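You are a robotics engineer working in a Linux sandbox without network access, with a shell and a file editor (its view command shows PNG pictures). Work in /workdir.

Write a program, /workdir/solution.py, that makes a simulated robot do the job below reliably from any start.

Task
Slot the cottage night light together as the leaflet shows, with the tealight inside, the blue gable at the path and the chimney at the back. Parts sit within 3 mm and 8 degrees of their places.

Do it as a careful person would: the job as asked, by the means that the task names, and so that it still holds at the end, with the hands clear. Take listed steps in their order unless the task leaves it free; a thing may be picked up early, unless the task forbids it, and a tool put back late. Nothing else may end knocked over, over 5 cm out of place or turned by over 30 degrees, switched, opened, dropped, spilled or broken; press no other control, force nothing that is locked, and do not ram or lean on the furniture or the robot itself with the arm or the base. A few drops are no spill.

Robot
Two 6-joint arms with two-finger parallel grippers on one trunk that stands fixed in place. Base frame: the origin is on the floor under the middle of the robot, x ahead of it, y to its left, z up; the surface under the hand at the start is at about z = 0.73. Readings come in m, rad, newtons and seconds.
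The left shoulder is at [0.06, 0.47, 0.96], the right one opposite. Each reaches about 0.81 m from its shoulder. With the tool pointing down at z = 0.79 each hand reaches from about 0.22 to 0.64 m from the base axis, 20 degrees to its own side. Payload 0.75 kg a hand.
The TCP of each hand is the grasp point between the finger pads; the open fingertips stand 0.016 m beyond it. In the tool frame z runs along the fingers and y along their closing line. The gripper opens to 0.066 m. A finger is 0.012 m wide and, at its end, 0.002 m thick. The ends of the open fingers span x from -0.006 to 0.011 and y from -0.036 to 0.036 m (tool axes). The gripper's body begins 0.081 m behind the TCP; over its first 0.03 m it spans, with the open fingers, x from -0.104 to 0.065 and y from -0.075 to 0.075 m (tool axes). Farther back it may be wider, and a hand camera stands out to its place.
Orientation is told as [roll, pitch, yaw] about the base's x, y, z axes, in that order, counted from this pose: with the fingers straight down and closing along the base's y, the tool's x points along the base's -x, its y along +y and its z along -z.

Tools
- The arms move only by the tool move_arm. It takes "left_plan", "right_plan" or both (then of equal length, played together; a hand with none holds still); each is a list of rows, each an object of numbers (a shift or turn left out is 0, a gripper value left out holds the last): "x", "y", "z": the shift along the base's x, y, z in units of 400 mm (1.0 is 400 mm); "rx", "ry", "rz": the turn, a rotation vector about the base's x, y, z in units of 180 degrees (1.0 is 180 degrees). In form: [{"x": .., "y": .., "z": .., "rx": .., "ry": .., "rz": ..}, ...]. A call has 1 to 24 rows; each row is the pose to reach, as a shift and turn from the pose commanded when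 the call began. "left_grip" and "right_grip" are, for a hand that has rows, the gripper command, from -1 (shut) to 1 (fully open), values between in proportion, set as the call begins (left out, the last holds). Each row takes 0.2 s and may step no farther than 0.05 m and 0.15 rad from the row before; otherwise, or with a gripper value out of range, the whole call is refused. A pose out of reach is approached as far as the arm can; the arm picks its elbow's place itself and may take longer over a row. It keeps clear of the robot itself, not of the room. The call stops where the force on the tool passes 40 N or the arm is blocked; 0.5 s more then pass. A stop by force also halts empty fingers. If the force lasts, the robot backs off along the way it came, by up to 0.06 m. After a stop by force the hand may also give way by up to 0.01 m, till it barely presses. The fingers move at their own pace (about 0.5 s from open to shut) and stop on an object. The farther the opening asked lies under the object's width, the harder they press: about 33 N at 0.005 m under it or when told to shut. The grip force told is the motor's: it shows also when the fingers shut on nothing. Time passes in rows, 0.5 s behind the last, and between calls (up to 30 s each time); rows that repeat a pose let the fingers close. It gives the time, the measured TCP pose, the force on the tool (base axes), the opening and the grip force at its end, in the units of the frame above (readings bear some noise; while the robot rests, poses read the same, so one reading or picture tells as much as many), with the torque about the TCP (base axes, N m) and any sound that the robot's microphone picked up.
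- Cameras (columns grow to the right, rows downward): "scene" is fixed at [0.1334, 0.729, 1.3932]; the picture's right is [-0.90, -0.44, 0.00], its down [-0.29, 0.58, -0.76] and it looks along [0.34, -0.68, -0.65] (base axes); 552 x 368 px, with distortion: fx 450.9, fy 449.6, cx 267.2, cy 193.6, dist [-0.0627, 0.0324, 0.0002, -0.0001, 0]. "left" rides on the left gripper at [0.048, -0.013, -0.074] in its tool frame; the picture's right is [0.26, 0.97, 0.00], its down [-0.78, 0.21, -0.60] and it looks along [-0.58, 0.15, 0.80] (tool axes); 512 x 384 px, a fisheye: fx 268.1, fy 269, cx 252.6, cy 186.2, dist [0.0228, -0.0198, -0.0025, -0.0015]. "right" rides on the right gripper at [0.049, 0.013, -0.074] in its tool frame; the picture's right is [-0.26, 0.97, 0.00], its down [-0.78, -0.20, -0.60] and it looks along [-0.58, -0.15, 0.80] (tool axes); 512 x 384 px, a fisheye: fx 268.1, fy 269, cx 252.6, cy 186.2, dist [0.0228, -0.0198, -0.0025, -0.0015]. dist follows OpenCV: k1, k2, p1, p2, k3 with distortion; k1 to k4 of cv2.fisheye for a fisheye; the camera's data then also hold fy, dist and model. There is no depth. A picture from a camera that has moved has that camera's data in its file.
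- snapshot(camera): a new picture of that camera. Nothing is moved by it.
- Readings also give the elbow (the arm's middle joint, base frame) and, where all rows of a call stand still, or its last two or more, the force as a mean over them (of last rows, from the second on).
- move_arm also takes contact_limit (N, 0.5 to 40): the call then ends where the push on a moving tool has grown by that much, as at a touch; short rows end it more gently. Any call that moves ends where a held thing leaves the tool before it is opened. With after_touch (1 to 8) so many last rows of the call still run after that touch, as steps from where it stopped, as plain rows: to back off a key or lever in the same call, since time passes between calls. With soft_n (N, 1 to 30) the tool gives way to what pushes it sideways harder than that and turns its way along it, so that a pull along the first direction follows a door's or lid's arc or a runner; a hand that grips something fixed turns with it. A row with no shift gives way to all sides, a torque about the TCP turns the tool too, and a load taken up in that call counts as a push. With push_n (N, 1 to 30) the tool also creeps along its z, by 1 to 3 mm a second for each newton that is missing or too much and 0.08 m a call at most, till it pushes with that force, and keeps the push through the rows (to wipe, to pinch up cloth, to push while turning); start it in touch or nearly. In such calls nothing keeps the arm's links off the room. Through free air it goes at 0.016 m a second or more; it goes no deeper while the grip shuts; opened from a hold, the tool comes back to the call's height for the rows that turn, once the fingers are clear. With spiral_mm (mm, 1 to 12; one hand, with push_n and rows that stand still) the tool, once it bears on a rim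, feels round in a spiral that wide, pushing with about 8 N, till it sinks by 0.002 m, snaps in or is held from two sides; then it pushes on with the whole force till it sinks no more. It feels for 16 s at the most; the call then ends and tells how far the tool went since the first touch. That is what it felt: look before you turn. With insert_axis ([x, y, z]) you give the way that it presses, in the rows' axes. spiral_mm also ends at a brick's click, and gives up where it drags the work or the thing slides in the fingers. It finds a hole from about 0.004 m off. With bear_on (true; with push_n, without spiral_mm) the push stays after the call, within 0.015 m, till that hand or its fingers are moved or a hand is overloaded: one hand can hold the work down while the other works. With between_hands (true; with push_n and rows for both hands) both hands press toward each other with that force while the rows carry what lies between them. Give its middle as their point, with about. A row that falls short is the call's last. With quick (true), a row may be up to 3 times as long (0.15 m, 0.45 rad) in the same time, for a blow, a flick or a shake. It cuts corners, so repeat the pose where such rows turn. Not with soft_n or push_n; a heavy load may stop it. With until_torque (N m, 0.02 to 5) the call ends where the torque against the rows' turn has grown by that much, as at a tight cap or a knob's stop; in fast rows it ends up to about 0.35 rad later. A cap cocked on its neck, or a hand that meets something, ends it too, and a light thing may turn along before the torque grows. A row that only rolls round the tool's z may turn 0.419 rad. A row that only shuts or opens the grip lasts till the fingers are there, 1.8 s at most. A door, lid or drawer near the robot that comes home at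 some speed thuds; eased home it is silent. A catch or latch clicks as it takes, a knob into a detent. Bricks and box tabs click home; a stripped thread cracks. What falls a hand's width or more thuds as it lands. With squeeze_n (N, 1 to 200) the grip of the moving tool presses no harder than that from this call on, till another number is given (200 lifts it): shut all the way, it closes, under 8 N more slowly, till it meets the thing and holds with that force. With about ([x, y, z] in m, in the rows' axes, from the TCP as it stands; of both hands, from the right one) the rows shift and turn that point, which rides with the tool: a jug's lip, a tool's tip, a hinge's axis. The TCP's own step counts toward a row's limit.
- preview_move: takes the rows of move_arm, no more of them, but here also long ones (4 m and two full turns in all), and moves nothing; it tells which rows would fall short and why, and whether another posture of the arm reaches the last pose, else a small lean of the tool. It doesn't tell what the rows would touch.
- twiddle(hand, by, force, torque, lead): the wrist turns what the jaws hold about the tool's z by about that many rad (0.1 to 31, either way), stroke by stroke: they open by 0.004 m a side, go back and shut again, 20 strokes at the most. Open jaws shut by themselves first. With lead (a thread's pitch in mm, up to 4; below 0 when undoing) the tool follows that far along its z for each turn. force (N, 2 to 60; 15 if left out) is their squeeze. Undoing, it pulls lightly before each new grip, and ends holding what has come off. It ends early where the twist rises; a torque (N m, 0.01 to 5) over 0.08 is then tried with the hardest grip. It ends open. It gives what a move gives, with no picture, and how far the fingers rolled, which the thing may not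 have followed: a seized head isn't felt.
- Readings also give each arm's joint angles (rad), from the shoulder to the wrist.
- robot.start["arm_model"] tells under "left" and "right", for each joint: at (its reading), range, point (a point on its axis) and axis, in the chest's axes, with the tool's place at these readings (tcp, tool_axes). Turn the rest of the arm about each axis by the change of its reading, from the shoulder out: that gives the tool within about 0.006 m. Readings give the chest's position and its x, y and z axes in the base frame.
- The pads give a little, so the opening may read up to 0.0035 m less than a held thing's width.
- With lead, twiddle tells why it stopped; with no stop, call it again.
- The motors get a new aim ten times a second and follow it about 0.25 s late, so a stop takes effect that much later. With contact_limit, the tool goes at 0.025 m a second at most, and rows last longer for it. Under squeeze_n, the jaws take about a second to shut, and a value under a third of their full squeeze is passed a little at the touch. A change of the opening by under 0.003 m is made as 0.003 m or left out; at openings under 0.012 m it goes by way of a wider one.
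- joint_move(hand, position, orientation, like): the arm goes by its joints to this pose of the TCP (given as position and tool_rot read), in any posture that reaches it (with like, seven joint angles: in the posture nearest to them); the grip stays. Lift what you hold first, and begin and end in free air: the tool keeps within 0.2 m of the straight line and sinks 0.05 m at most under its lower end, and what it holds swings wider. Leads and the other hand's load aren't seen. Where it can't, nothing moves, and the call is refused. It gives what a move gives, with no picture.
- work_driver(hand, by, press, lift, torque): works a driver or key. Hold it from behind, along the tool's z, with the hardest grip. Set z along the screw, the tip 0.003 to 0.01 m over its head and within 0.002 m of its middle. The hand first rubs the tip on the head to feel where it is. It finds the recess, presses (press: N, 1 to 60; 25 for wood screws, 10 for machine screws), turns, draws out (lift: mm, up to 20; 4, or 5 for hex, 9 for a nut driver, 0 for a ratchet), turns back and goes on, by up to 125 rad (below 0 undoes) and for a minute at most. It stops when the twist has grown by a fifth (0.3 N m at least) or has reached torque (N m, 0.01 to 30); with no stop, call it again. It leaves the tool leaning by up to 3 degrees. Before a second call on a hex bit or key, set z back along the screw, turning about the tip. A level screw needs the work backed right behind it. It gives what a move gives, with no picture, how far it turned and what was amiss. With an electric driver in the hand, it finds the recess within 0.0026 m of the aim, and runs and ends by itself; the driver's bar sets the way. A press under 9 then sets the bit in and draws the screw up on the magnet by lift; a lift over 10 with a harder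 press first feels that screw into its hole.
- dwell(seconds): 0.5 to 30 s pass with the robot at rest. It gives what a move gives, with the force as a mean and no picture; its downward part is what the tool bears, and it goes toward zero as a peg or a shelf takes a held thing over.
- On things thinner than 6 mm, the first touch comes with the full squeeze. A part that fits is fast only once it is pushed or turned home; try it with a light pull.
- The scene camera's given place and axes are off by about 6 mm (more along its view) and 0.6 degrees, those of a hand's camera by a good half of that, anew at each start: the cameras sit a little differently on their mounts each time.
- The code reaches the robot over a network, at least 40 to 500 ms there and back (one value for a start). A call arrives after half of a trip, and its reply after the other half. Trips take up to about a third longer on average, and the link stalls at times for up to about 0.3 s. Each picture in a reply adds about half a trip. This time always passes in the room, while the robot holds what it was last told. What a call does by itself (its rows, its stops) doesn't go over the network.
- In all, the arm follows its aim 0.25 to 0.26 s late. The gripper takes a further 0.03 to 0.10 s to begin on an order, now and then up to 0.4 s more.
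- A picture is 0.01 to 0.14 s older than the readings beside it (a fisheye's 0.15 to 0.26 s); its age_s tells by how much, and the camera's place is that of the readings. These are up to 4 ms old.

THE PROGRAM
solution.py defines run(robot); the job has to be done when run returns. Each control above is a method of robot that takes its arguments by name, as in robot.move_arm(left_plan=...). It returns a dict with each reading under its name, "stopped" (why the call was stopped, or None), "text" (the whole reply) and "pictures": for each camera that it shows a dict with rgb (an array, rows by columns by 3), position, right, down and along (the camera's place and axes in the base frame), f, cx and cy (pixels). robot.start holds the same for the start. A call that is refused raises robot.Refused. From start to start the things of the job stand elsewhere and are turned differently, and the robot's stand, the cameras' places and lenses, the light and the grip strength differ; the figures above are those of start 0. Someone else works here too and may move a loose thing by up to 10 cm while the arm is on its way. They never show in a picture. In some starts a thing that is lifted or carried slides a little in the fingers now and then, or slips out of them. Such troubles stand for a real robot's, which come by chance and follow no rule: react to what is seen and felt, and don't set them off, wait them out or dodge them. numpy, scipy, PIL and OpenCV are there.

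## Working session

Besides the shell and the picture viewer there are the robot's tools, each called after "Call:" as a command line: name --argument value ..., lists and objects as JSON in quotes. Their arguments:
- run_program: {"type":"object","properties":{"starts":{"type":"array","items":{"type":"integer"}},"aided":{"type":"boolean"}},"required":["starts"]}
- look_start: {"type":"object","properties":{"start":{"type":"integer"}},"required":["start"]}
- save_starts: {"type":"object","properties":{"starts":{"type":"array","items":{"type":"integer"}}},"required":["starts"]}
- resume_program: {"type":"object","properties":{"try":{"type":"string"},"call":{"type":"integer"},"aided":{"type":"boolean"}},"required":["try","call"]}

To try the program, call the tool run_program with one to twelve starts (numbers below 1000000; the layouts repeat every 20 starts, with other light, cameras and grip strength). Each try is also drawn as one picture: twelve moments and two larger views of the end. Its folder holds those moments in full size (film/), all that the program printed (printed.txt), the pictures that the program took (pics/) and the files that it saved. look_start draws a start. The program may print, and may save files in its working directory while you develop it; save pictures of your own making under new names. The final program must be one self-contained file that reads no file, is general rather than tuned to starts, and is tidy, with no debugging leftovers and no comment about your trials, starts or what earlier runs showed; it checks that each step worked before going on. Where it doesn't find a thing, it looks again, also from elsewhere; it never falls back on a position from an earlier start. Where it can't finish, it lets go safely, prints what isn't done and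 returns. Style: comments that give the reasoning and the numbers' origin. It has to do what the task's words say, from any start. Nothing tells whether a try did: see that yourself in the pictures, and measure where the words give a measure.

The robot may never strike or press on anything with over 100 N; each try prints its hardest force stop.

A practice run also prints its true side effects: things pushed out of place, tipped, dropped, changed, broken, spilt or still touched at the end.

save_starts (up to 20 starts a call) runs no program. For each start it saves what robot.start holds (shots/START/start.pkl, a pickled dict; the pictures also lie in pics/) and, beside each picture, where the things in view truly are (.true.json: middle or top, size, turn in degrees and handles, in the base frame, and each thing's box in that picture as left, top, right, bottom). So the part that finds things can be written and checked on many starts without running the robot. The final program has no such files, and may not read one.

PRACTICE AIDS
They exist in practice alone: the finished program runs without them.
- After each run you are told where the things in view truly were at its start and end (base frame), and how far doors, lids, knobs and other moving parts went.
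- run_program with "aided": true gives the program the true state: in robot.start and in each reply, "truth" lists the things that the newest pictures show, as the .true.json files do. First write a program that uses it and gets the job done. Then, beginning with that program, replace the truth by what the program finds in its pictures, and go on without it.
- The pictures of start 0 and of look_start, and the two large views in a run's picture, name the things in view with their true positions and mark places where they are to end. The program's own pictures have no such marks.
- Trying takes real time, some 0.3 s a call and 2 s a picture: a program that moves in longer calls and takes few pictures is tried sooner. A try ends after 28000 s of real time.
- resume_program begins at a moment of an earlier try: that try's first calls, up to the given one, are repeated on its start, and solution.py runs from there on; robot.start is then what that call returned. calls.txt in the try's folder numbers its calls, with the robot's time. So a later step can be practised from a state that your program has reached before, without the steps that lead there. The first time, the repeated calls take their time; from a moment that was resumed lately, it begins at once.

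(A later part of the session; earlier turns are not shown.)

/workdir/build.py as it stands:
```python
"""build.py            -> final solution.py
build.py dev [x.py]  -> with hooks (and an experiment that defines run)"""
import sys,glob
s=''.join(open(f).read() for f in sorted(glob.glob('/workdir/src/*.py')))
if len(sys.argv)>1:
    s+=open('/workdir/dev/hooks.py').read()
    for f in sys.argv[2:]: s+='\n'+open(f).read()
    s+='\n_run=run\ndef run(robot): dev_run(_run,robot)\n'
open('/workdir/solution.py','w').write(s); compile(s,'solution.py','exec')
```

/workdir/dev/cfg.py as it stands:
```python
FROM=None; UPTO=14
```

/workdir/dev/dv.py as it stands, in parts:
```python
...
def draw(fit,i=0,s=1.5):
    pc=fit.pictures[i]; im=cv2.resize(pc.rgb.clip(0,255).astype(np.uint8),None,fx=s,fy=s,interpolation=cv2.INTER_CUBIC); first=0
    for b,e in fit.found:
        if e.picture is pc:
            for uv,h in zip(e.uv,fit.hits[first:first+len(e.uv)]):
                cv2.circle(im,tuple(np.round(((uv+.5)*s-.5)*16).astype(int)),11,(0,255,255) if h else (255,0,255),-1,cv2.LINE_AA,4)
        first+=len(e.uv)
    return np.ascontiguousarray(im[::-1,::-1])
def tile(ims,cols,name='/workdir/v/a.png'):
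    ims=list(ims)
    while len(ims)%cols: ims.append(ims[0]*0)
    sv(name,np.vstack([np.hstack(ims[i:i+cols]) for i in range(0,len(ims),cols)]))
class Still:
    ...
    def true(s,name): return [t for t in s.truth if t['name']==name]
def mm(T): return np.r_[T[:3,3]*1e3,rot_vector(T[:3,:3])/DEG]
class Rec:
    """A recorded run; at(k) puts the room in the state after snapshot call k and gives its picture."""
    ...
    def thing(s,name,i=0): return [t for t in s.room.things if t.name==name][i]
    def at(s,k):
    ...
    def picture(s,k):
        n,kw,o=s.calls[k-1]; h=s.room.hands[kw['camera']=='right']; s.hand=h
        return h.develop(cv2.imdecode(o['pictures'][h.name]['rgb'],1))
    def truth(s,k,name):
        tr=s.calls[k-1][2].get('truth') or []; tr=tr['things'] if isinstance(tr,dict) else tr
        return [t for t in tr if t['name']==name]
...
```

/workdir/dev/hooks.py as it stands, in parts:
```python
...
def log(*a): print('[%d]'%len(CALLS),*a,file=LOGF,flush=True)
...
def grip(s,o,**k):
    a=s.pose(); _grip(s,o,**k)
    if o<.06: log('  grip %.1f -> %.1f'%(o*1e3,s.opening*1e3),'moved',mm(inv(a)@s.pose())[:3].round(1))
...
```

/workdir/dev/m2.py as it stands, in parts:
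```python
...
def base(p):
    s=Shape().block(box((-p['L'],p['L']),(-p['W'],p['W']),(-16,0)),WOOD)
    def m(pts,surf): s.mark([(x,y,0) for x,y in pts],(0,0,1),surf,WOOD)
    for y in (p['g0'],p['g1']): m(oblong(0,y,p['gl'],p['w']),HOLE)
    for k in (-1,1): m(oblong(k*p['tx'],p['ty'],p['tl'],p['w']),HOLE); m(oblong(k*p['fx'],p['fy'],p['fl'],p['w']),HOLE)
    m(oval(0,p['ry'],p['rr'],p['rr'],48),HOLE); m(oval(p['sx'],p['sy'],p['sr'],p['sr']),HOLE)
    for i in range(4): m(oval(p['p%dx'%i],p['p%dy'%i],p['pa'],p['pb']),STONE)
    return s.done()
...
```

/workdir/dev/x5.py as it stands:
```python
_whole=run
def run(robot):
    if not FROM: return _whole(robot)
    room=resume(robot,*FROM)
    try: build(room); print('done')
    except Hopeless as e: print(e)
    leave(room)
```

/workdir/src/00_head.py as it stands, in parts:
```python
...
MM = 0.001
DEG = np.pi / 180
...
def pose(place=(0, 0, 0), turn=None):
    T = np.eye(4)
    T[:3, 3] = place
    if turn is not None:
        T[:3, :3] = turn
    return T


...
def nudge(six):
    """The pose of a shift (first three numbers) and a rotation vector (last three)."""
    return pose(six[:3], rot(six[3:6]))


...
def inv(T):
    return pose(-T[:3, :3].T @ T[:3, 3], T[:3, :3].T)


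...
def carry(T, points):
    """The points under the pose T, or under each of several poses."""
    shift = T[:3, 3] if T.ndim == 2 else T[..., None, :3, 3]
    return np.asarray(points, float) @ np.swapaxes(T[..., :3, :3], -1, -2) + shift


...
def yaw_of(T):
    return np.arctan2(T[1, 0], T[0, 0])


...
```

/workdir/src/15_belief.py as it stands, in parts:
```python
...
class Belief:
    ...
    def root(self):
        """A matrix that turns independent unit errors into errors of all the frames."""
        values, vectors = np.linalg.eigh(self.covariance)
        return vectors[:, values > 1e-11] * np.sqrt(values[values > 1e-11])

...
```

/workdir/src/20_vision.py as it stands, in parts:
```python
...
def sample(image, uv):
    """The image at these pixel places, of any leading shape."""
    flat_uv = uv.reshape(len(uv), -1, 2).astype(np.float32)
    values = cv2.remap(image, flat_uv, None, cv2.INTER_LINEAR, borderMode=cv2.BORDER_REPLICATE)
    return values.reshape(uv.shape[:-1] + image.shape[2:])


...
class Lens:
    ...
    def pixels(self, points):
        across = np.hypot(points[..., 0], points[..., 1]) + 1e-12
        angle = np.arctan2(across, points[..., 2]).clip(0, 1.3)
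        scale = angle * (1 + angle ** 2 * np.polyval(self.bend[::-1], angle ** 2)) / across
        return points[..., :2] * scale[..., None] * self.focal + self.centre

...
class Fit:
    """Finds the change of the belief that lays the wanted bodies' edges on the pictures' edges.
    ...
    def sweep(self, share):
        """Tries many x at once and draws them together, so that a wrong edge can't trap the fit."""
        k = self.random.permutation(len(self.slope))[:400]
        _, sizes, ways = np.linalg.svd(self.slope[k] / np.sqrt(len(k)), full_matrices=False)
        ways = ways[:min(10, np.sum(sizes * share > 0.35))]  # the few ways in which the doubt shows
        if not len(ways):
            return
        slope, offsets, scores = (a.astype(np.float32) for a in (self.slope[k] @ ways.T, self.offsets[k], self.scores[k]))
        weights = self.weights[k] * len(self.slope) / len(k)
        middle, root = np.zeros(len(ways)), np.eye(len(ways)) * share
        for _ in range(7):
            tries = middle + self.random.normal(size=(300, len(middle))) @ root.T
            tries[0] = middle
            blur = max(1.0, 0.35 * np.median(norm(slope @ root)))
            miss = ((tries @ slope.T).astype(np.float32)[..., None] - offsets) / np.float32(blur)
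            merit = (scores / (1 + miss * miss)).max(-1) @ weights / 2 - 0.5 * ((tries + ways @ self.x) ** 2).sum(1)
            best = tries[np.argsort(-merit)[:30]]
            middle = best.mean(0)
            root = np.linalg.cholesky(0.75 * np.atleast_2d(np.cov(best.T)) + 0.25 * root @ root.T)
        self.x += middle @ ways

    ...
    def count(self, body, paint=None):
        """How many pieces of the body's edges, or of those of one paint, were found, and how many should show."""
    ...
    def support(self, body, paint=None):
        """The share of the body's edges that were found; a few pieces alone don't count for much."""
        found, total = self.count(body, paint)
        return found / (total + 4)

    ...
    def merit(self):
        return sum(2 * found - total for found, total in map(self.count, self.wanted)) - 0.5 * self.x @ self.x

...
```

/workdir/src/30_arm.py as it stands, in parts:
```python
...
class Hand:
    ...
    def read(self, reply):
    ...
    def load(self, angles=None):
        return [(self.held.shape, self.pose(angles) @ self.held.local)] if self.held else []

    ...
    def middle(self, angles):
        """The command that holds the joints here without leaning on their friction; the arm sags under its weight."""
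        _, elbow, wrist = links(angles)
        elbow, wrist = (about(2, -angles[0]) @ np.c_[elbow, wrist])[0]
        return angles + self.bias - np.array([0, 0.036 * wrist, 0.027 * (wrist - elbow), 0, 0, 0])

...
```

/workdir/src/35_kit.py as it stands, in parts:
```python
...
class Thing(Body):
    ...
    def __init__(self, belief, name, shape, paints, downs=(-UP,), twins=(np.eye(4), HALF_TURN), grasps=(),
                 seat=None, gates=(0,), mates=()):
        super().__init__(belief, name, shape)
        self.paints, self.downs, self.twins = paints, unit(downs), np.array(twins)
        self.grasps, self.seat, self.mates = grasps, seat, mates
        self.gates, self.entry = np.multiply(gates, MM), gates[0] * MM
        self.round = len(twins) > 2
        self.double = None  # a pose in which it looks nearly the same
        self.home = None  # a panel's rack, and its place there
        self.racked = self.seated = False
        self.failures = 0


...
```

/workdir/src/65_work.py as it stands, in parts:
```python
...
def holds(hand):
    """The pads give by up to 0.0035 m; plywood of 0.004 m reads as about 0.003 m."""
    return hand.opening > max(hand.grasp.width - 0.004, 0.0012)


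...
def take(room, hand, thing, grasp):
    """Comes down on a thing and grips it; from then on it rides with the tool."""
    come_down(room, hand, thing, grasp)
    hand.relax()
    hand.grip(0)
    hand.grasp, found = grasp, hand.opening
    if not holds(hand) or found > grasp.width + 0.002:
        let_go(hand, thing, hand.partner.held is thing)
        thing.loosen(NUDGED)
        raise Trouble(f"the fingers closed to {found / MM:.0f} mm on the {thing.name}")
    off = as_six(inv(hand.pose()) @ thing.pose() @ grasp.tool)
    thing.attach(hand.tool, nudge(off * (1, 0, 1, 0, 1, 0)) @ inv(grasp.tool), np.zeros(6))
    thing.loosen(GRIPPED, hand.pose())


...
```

View /workdir/runs/022_start19/f036.jpg

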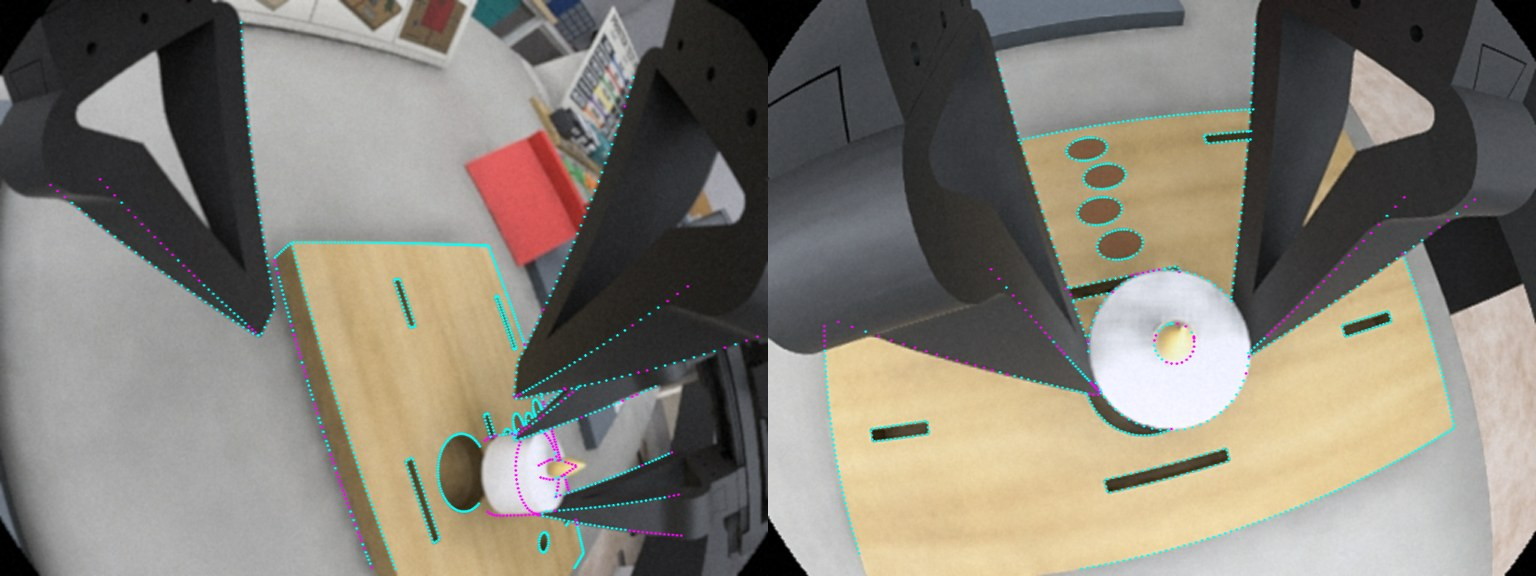

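```bash
cd /workdir; python - <<'E'
import json,glob,collections
D=collections.defaultdict(lambda:collections.defaultdict(list))
for n in range(20):
    for f in glob.glob(f'shots/{n}/pics/*.true.json'):
        for t in json.load(open(f))['things']:
            k=tuple(t.get('size',()))
            if n not in D[t['name']][k]: D[t['name']][k].append(n)
for k,v in D.items(): print(k,{a:(b if len(b)<6 else len(b)) for a,b in v.items()})
E
ls shots
```

```text
cottage base {(0.24, 0.16, 0.016): 20}
door gable {(0.092, 0.004, 0.097): 20}
side wall panel {(0.088, 0.004, 0.052): 20}
tabbed tree half {(0.048, 0.004, 0.069): 20}
picket fence {(0.059, 0.004, 0.038): 20}
window gable {(0.092, 0.004, 0.097): 20}
pointed tree half {(0.048, 0.004, 0.071): 20}
battery tealight {(0.038, 0.038, 0.041): 20}
cottage roof {(0.112, 0.1, 0.073): 20}
chimney pot {(0.021, 0.021, 0.027): 20}
snowman figure {(0.022, 0.022, 0.051): 20}
roof board {(0.24, 0.28, 0.012): 9}
wall board {(0.24, 0.28, 0.012): 12}
0
1
10
11
12
13
14
15
16
17
18
19
2
3
4
5
6
7
8
9
```

```bash
cd /workdir; export OMP_NUM_THREADS=1 OPENBLAS_NUM_THREADS=1; grep -h "ok tealig" runs/022_start1/log.txt runs/020_start3/log.txt runs/022_start19/log.txt | cut -c1-60 | paste - - -; cat > dev/t2.py <<'E'
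from dv import *
ims=[]
for run,ks in (('022_start19',(251,252)),('022_start1',(159,160))):
    r=Rec(run)
    for k in ks:
        pc=r.at(k); th=r.thing('tealight'); uv=pc.lens.pixels(carry(inv(pc.camera.pose()),th.middle()))
        h=45 if r.hand.name=='left' else 90
        im=cv2.getRectSubPix(pc.rgb,(2*h,2*h),tuple(uv.astype(float))); ims.append(cv2.resize(im,(380,380),interpolation=cv2.INTER_CUBIC).clip(0,255).astype(np.uint8)[::-1,::-1])
        print(k,r.hand.name,[t for t in r.truth(k,'battery tealight')][:1],th.middle())
tile(ims,4)
E
cd dev; python t2.py | cut -c1-330
```

```text
[68] fit023 ok tealig 0.90(87) chi 0.8	[70] fit024 ok tealig 0.90(64) chi 1.6	[138] fit031 ok tealig 0.95(83) chi 1.6
[160] fit032 ok tealig 0.85(136) base 0.96(852) chi 13.8	[170] fit033 ok tealig 0.85(136) base 0.96(812) chi 6.9	[197] fit034 ok tealig 0.89(117) base 0.93(796) chi 3.7
[204] fit035 ok tealig 0.95(126) base 0.93(919) chi 3.1	[79] fit024 ok tealig 0.87(81) chi 2.0	[81] fit025 ok tealig 0.91(75) chi 4.5
[114] fit028 ok tealig 0.95(83) chi 4.9	[132] fit029 ok tealig 0.87(138) base 0.85(847) chi 10.4	[145] fit030 ok tealig 0.86(136) base 0.85(859) chi 5.5
[176] fit031 ok tealig 0.88(123) base 0.82(869) chi 3.4	[183] fit032 ok tealig 0.91(129) base 0.84(955) chi 4.1	[68] fit020 ok tealig 0.87(82) chi 5.1
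[70] fit021 ok tealig 0.90(83) chi 1.2	[137] fit030 ok tealig 0.92(84) chi 2.8	[158] fit031 ok tealig 0.78(88) chi 5.5
[178] fit032 ok tealig 0.85(90) chi 3.3	[196] fit033 ok tealig 0.80(92) chi 1.0	[214] fit034 ok tealig 0.83(88) chi 3.4
[236] fit035 ok tealig 0.66(88) chi 2.0	[252] fit036 ok tealig 0.54(129) base 0.91(837) chi 28.7	[263] fit037 ok tealig 0.58(134) base 0.89(815) chi 6.7
[290] fit038 ok tealig 0.65(109) base 0.90(818) chi 4.4	[297] fit039 ok tealig 0.73(120) base 0.92(881) chi 11.7	
251 left [{'name': 'battery tealight', 'centre': [0.343, 0.067, 0.787], 'size': [0.038, 0.038, 0.041], 'yaw': -1.0, 'tilt': 0, 'foot_top_z': [0.766, 0.808]}] [0.34 0.07 0.79]
252 right [{'name': 'battery tealight', 'centre': [0.343, 0.067, 0.787], 'size': [0.038, 0.038, 0.041], 'yaw': -1.0, 'tilt': 0, 'foot_top_z': [0.766, 0.808]}] [0.34 0.07 0.79]
159 left [{'name': 'battery tealight', 'centre': [0.334, 0.069, 0.785], 'size': [0.038, 0.038, 0.041], 'yaw': -156.0, 'tilt': 1, 'foot_top_z': [0.764, 0.806]}] [0.34 0.07 0.79]
160 right [{'name': 'battery tealight', 'centre': [0.334, 0.069, 0.785], 'size': [0.038, 0.038, 0.041], 'yaw': -156.0, 'tilt': 1, 'foot_top_z': [0.764, 0.806]}] [0.34 0.07 0.79]
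```

View /workdir/v/a.png

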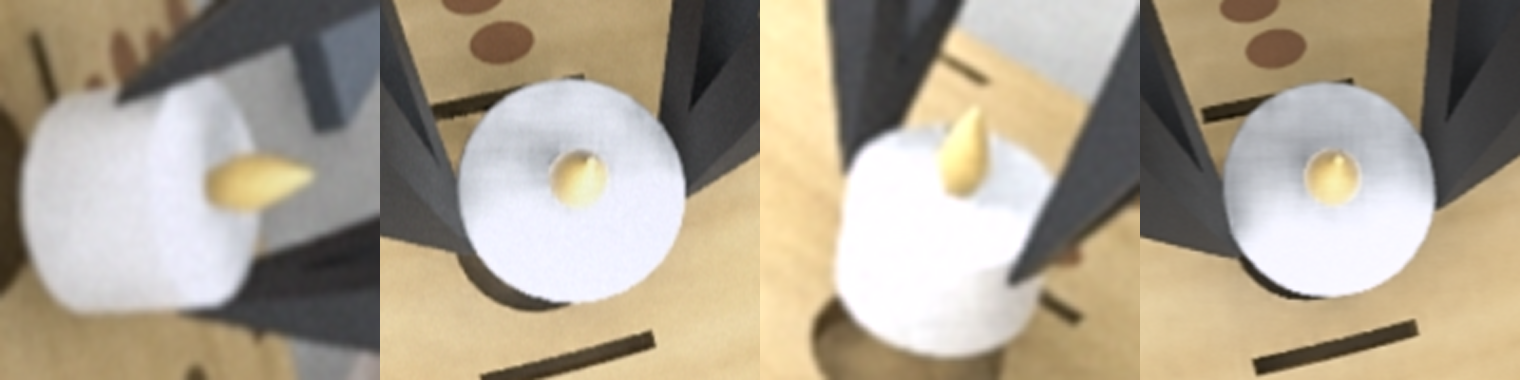

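```bash
cd /workdir; export OMP_NUM_THREADS=1 OPENBLAS_NUM_THREADS=1; cat > dev/t2.py <<'E'
from dv import *
r=Rec('022_start19'); room=r.room; th=r.thing('tealight')
r.at(252); pcs=[r.picture(k) for k in (251,252)]
W=[th,room.base]+[f for h in room.hands for f in h.fingers]
ims=[]
for seed in range(8):
    f=Fit(pcs,W,seed); ch=f.root@f.x
    print(seed,'%.2f %.2f chi %.1f merit %.1f'%(f.support(th),f.support(room.base),f.x@f.x,f.merit()),mm(nudge(ch[th.slot])), (carry(th.pose(ch),th.shape.middle)-carry(room.base.pose(ch),np.zeros(3)))*1e3)
print(r.truth(252,'cottage base'))
for k in (68,70,137,158,236):
    pc=r.at(k); f=Fit([pc],[th]); uv=pc.lens.pixels(carry(inv(pc.camera.pose()),th.middle()))
    im=draw(f,0,4)[::-1,::-1]; ims.append(cv2.resize(cv2.getRectSubPix(np.ascontiguousarray(im),(560,560),tuple((uv*4).astype(float))),(300,300),interpolation=cv2.INTER_AREA)[::-1,::-1]); print(k,th.middle()*1e3,[t['centre'] for t in r.truth(k,'battery tealight')])
tile(ims,5)
E
cd dev; python t2.py | cut -c1-230
```

```text
0 0.48 0.92 chi 19.5 merit 972.9 [ 0.04 -0.69 -0.32 -0.37 -0.12  0.13] [-3.58 20.09 38.76]
1 0.60 0.93 chi 22.9 merit 999.0 [ 0.67 -2.2   0.9  -3.98 -1.93  0.17] [-3.72 19.91 39.93]
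2 0.56 0.91 chi 28.1 merit 983.9 [-0.56 -0.37 -2.3   0.38  0.38  0.28] [-3.92 20.35 36.76]
3 0.59 0.92 chi 20.8 merit 998.6 [ 0.61 -1.87  1.02 -3.11 -1.46  0.12] [-3.63 19.87 40.06]
4 0.40 0.92 chi 20.1 merit 936.5 [-0.56  1.56  0.57  3.27  1.36 -0.06] [-3.18 20.9  39.64]
5 0.57 0.92 chi 23.7 merit 992.0 [ 0.83 -2.52  0.75 -4.69 -2.38  0.19] [-3.76 19.87 39.74]
6 0.43 0.92 chi 21.6 merit 955.0 [-1.33  1.61 -0.68  5.78  3.45  0.14] [-3.61 20.2  38.27]
7 0.44 0.92 chi 21.8 merit 948.6 [ 1.6  -2.66 -0.   -9.83 -5.72 -0.02] [-3.24 21.54 38.68]
[{'name': 'cottage base', 'centre': [0.346, 0.047, 0.738], 'size': [0.24, 0.16, 0.016], 'yaw': -1.0, 'tilt': 0, 'foot_top_z': [0.73, 0.746]}]
68 [ 401.7  -175.56  762.77] [[0.406, -0.175, 0.762]]
70 [ 403.3  -175.06  764.14] [[0.406, -0.175, 0.762]]
137 [ 404.18 -174.58  765.31] [[0.406, -0.175, 0.762]]
158 [ 403.59 -174.56  765.68] [[0.406, -0.176, 0.762]]
236 [ 403.98 -176.78  764.44] [[0.407, -0.178, 0.762]]
```

View /workdir/v/a.png

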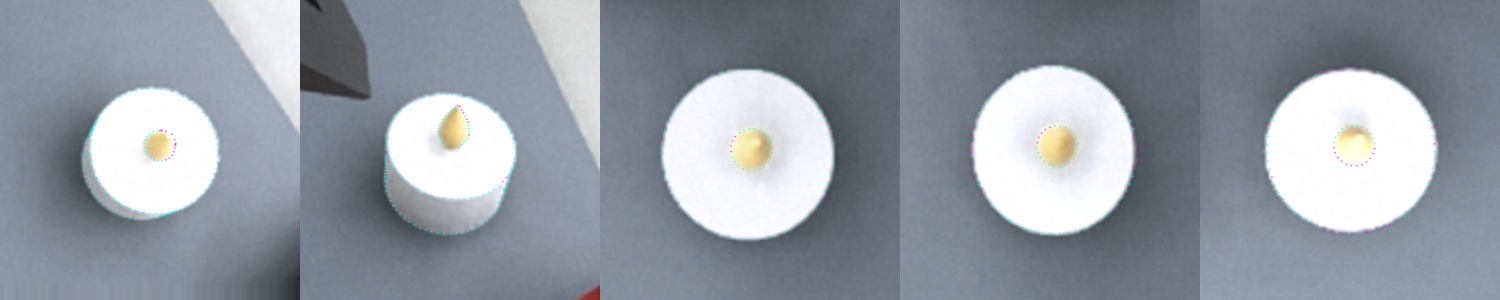

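```bash
cd /workdir; export OMP_NUM_THREADS=1 OPENBLAS_NUM_THREADS=1; cat > dev/t2.py <<'E'
from dv import *
import re
def measure(r,k):
    pc=r.at(k); th=r.thing('tealight'); T=inv(pc.camera.pose())@th.pose()
    a=np.arange(72)*5*DEG; rr=np.arange(14,24,.1)
    P=np.stack([rr*np.cos(a)[:,None],rr*np.sin(a)[:,None],23+0*rr*a[:,None]],-1)*MM
    g=sample(pc.rgb,pc.lens.pixels(carry(T,P)))[...,2]; d=cv2.GaussianBlur(g[:,:-2]-g[:,2:],(9,1),2); R=rr[1:-1][d.argmax(1)]
    A=np.c_[1+0*a,np.cos(a),np.sin(a),np.cos(2*a),np.sin(2*a)]; w=np.ones(72)
    for _ in range(8): c=np.linalg.lstsq(A*w[:,None],R*w,rcond=None)[0]; w=1/(1+((A@c-R)/.2)**2)
    eye=inv(T)[:3,3]
    return 'k%d D %.1f oval %.2f dir %.0f view %.0f'%(k,2*c[0],4*np.hypot(*c[3:]),(np.arctan2(c[4],c[3])/2+yaw_of(th.pose()))/DEG%180,np.arctan2(np.hypot(*eye[:2]),eye[2]-.023)/DEG)+' closing %.0f open %.1f'%((yaw_of(r.hand.pose())/DEG+90)%180,r.hand.opening*1e3)
for run in ('022_start19','022_start1','020_start8','020_start15'):
    r=Rec(run); print(run)
    for l in open(r.dir+'/log.txt'):
        if 'ok tealig' in l:
            k=int(re.match(r'\[(\d+)',l)[1]); m=measure(r,k)
            if float(m.split('view')[1].split()[0])<16: print('  ',m)
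E
cd dev; python t2.py | cut -c1-230
```

```text
022_start19
   k137 D 38.0 oval 0.07 dir 115 view 9 closing 104 open 66.0
   k158 D 37.2 oval 1.74 dir 16 view 8 closing 119 open 65.7
   k178 D 37.5 oval 1.67 dir 17 view 8 closing 104 open 66.0
   k196 D 37.6 oval 1.88 dir 14 view 9 closing 134 open 65.7
   k214 D 37.4 oval 2.02 dir 20 view 9 closing 89 open 65.7
   k236 D 37.5 oval 2.10 dir 22 view 8 closing 29 open 65.7
   k252 D 36.9 oval 0.41 dir 161 view 12 closing 179 open 34.5
   k263 D 38.0 oval 0.30 dir 151 view 12 closing 179 open 34.5
   k290 D 37.9 oval 0.38 dir 152 view 12 closing 179 open 34.5
   k297 D 36.4 oval 0.98 dir 166 view 9 closing 179 open 47.7
022_start1
   k138 D 37.9 oval 0.08 dir 157 view 8 closing 48 open 65.9
   k160 D 37.3 oval 0.90 dir 71 view 11 closing 180 open 35.6
   k170 D 37.8 oval 1.18 dir 78 view 12 closing 180 open 35.6
   k197 D 37.6 oval 0.91 dir 81 view 12 closing 179 open 35.6
   k204 D 38.1 oval 0.07 dir 53 view 9 closing 180 open 47.6
020_start8
   k214 D 38.4 oval 0.23 dir 108 view 7 closing 120 open 66.1
   k237 D 37.7 oval 0.58 dir 51 view 10 closing 133 open 35.4
   k249 D 37.7 oval 0.78 dir 45 view 10 closing 133 open 35.4
   k270 D 37.6 oval 0.65 dir 47 view 10 closing 133 open 35.4
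   k277 D 37.9 oval 0.12 dir 141 view 7 closing 133 open 48.4
020_start15
   k166 D 38.4 oval 0.12 dir 131 view 7 closing 120 open 66.0
   k187 D 37.7 oval 0.70 dir 88 view 9 closing 180 open 35.7
   k201 D 37.7 oval 0.63 dir 87 view 9 closing 179 open 35.7
   k228 D 37.7 oval 0.76 dir 85 view 9 closing 179 open 35.5
   k235 D 38.0 oval 0.06 dir 165 view 6 closing 179 open 47.5
```

```bash
cd /workdir; python - <<'E'
import re
def sub(f,a,b):
    s=open('src/'+f).read(); assert s.count(a)==1,(f,a,s.count(a)); open('src/'+f,'w').write(s.replace(a,b))
sub('20_vision.py','''        _, sizes, ways = np.linalg.svd(self.slope[k] / np.sqrt(len(k)), full_matrices=False)
        ways = ways[:min(10, np.sum(sizes * share > 0.35))]  # the few ways in which the doubt shows
''','''        variances, ways = np.linalg.eigh(self.slope[k].T @ self.slope[k] / len(k))
        ways = ways.T[variances > (0.35 / share) ** 2][-10:]  # the few ways in which the doubt shows
''')
sub('35_kit.py','''        self.round = len(twins) > 2
''','''        self.round = len(twins) > 2
        self.squeeze = 12 if self.round else 200  # N; the tealight's thin plastic keeps a dent from the full 33 N
''')
sub('65_work.py','''    """The pads give by up to 0.0035 m; plywood of 0.004 m reads as about 0.003 m."""
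    return hand.opening > max(hand.grasp.width - 0.004, 0.0012)
''','''    """The pads give a little: plywood of 0.004 m reads as 0.0026 m or more."""
    return hand.opening > 0.7 * hand.grasp.width - 0.001
''')
sub('65_work.py','''    hand.grip(0)
''','''    hand.grip(0, squeeze_n=thing.squeeze)
''')
E
python build.py dev dev/cfg.py dev/x5.py
```

```text
(no output)
```

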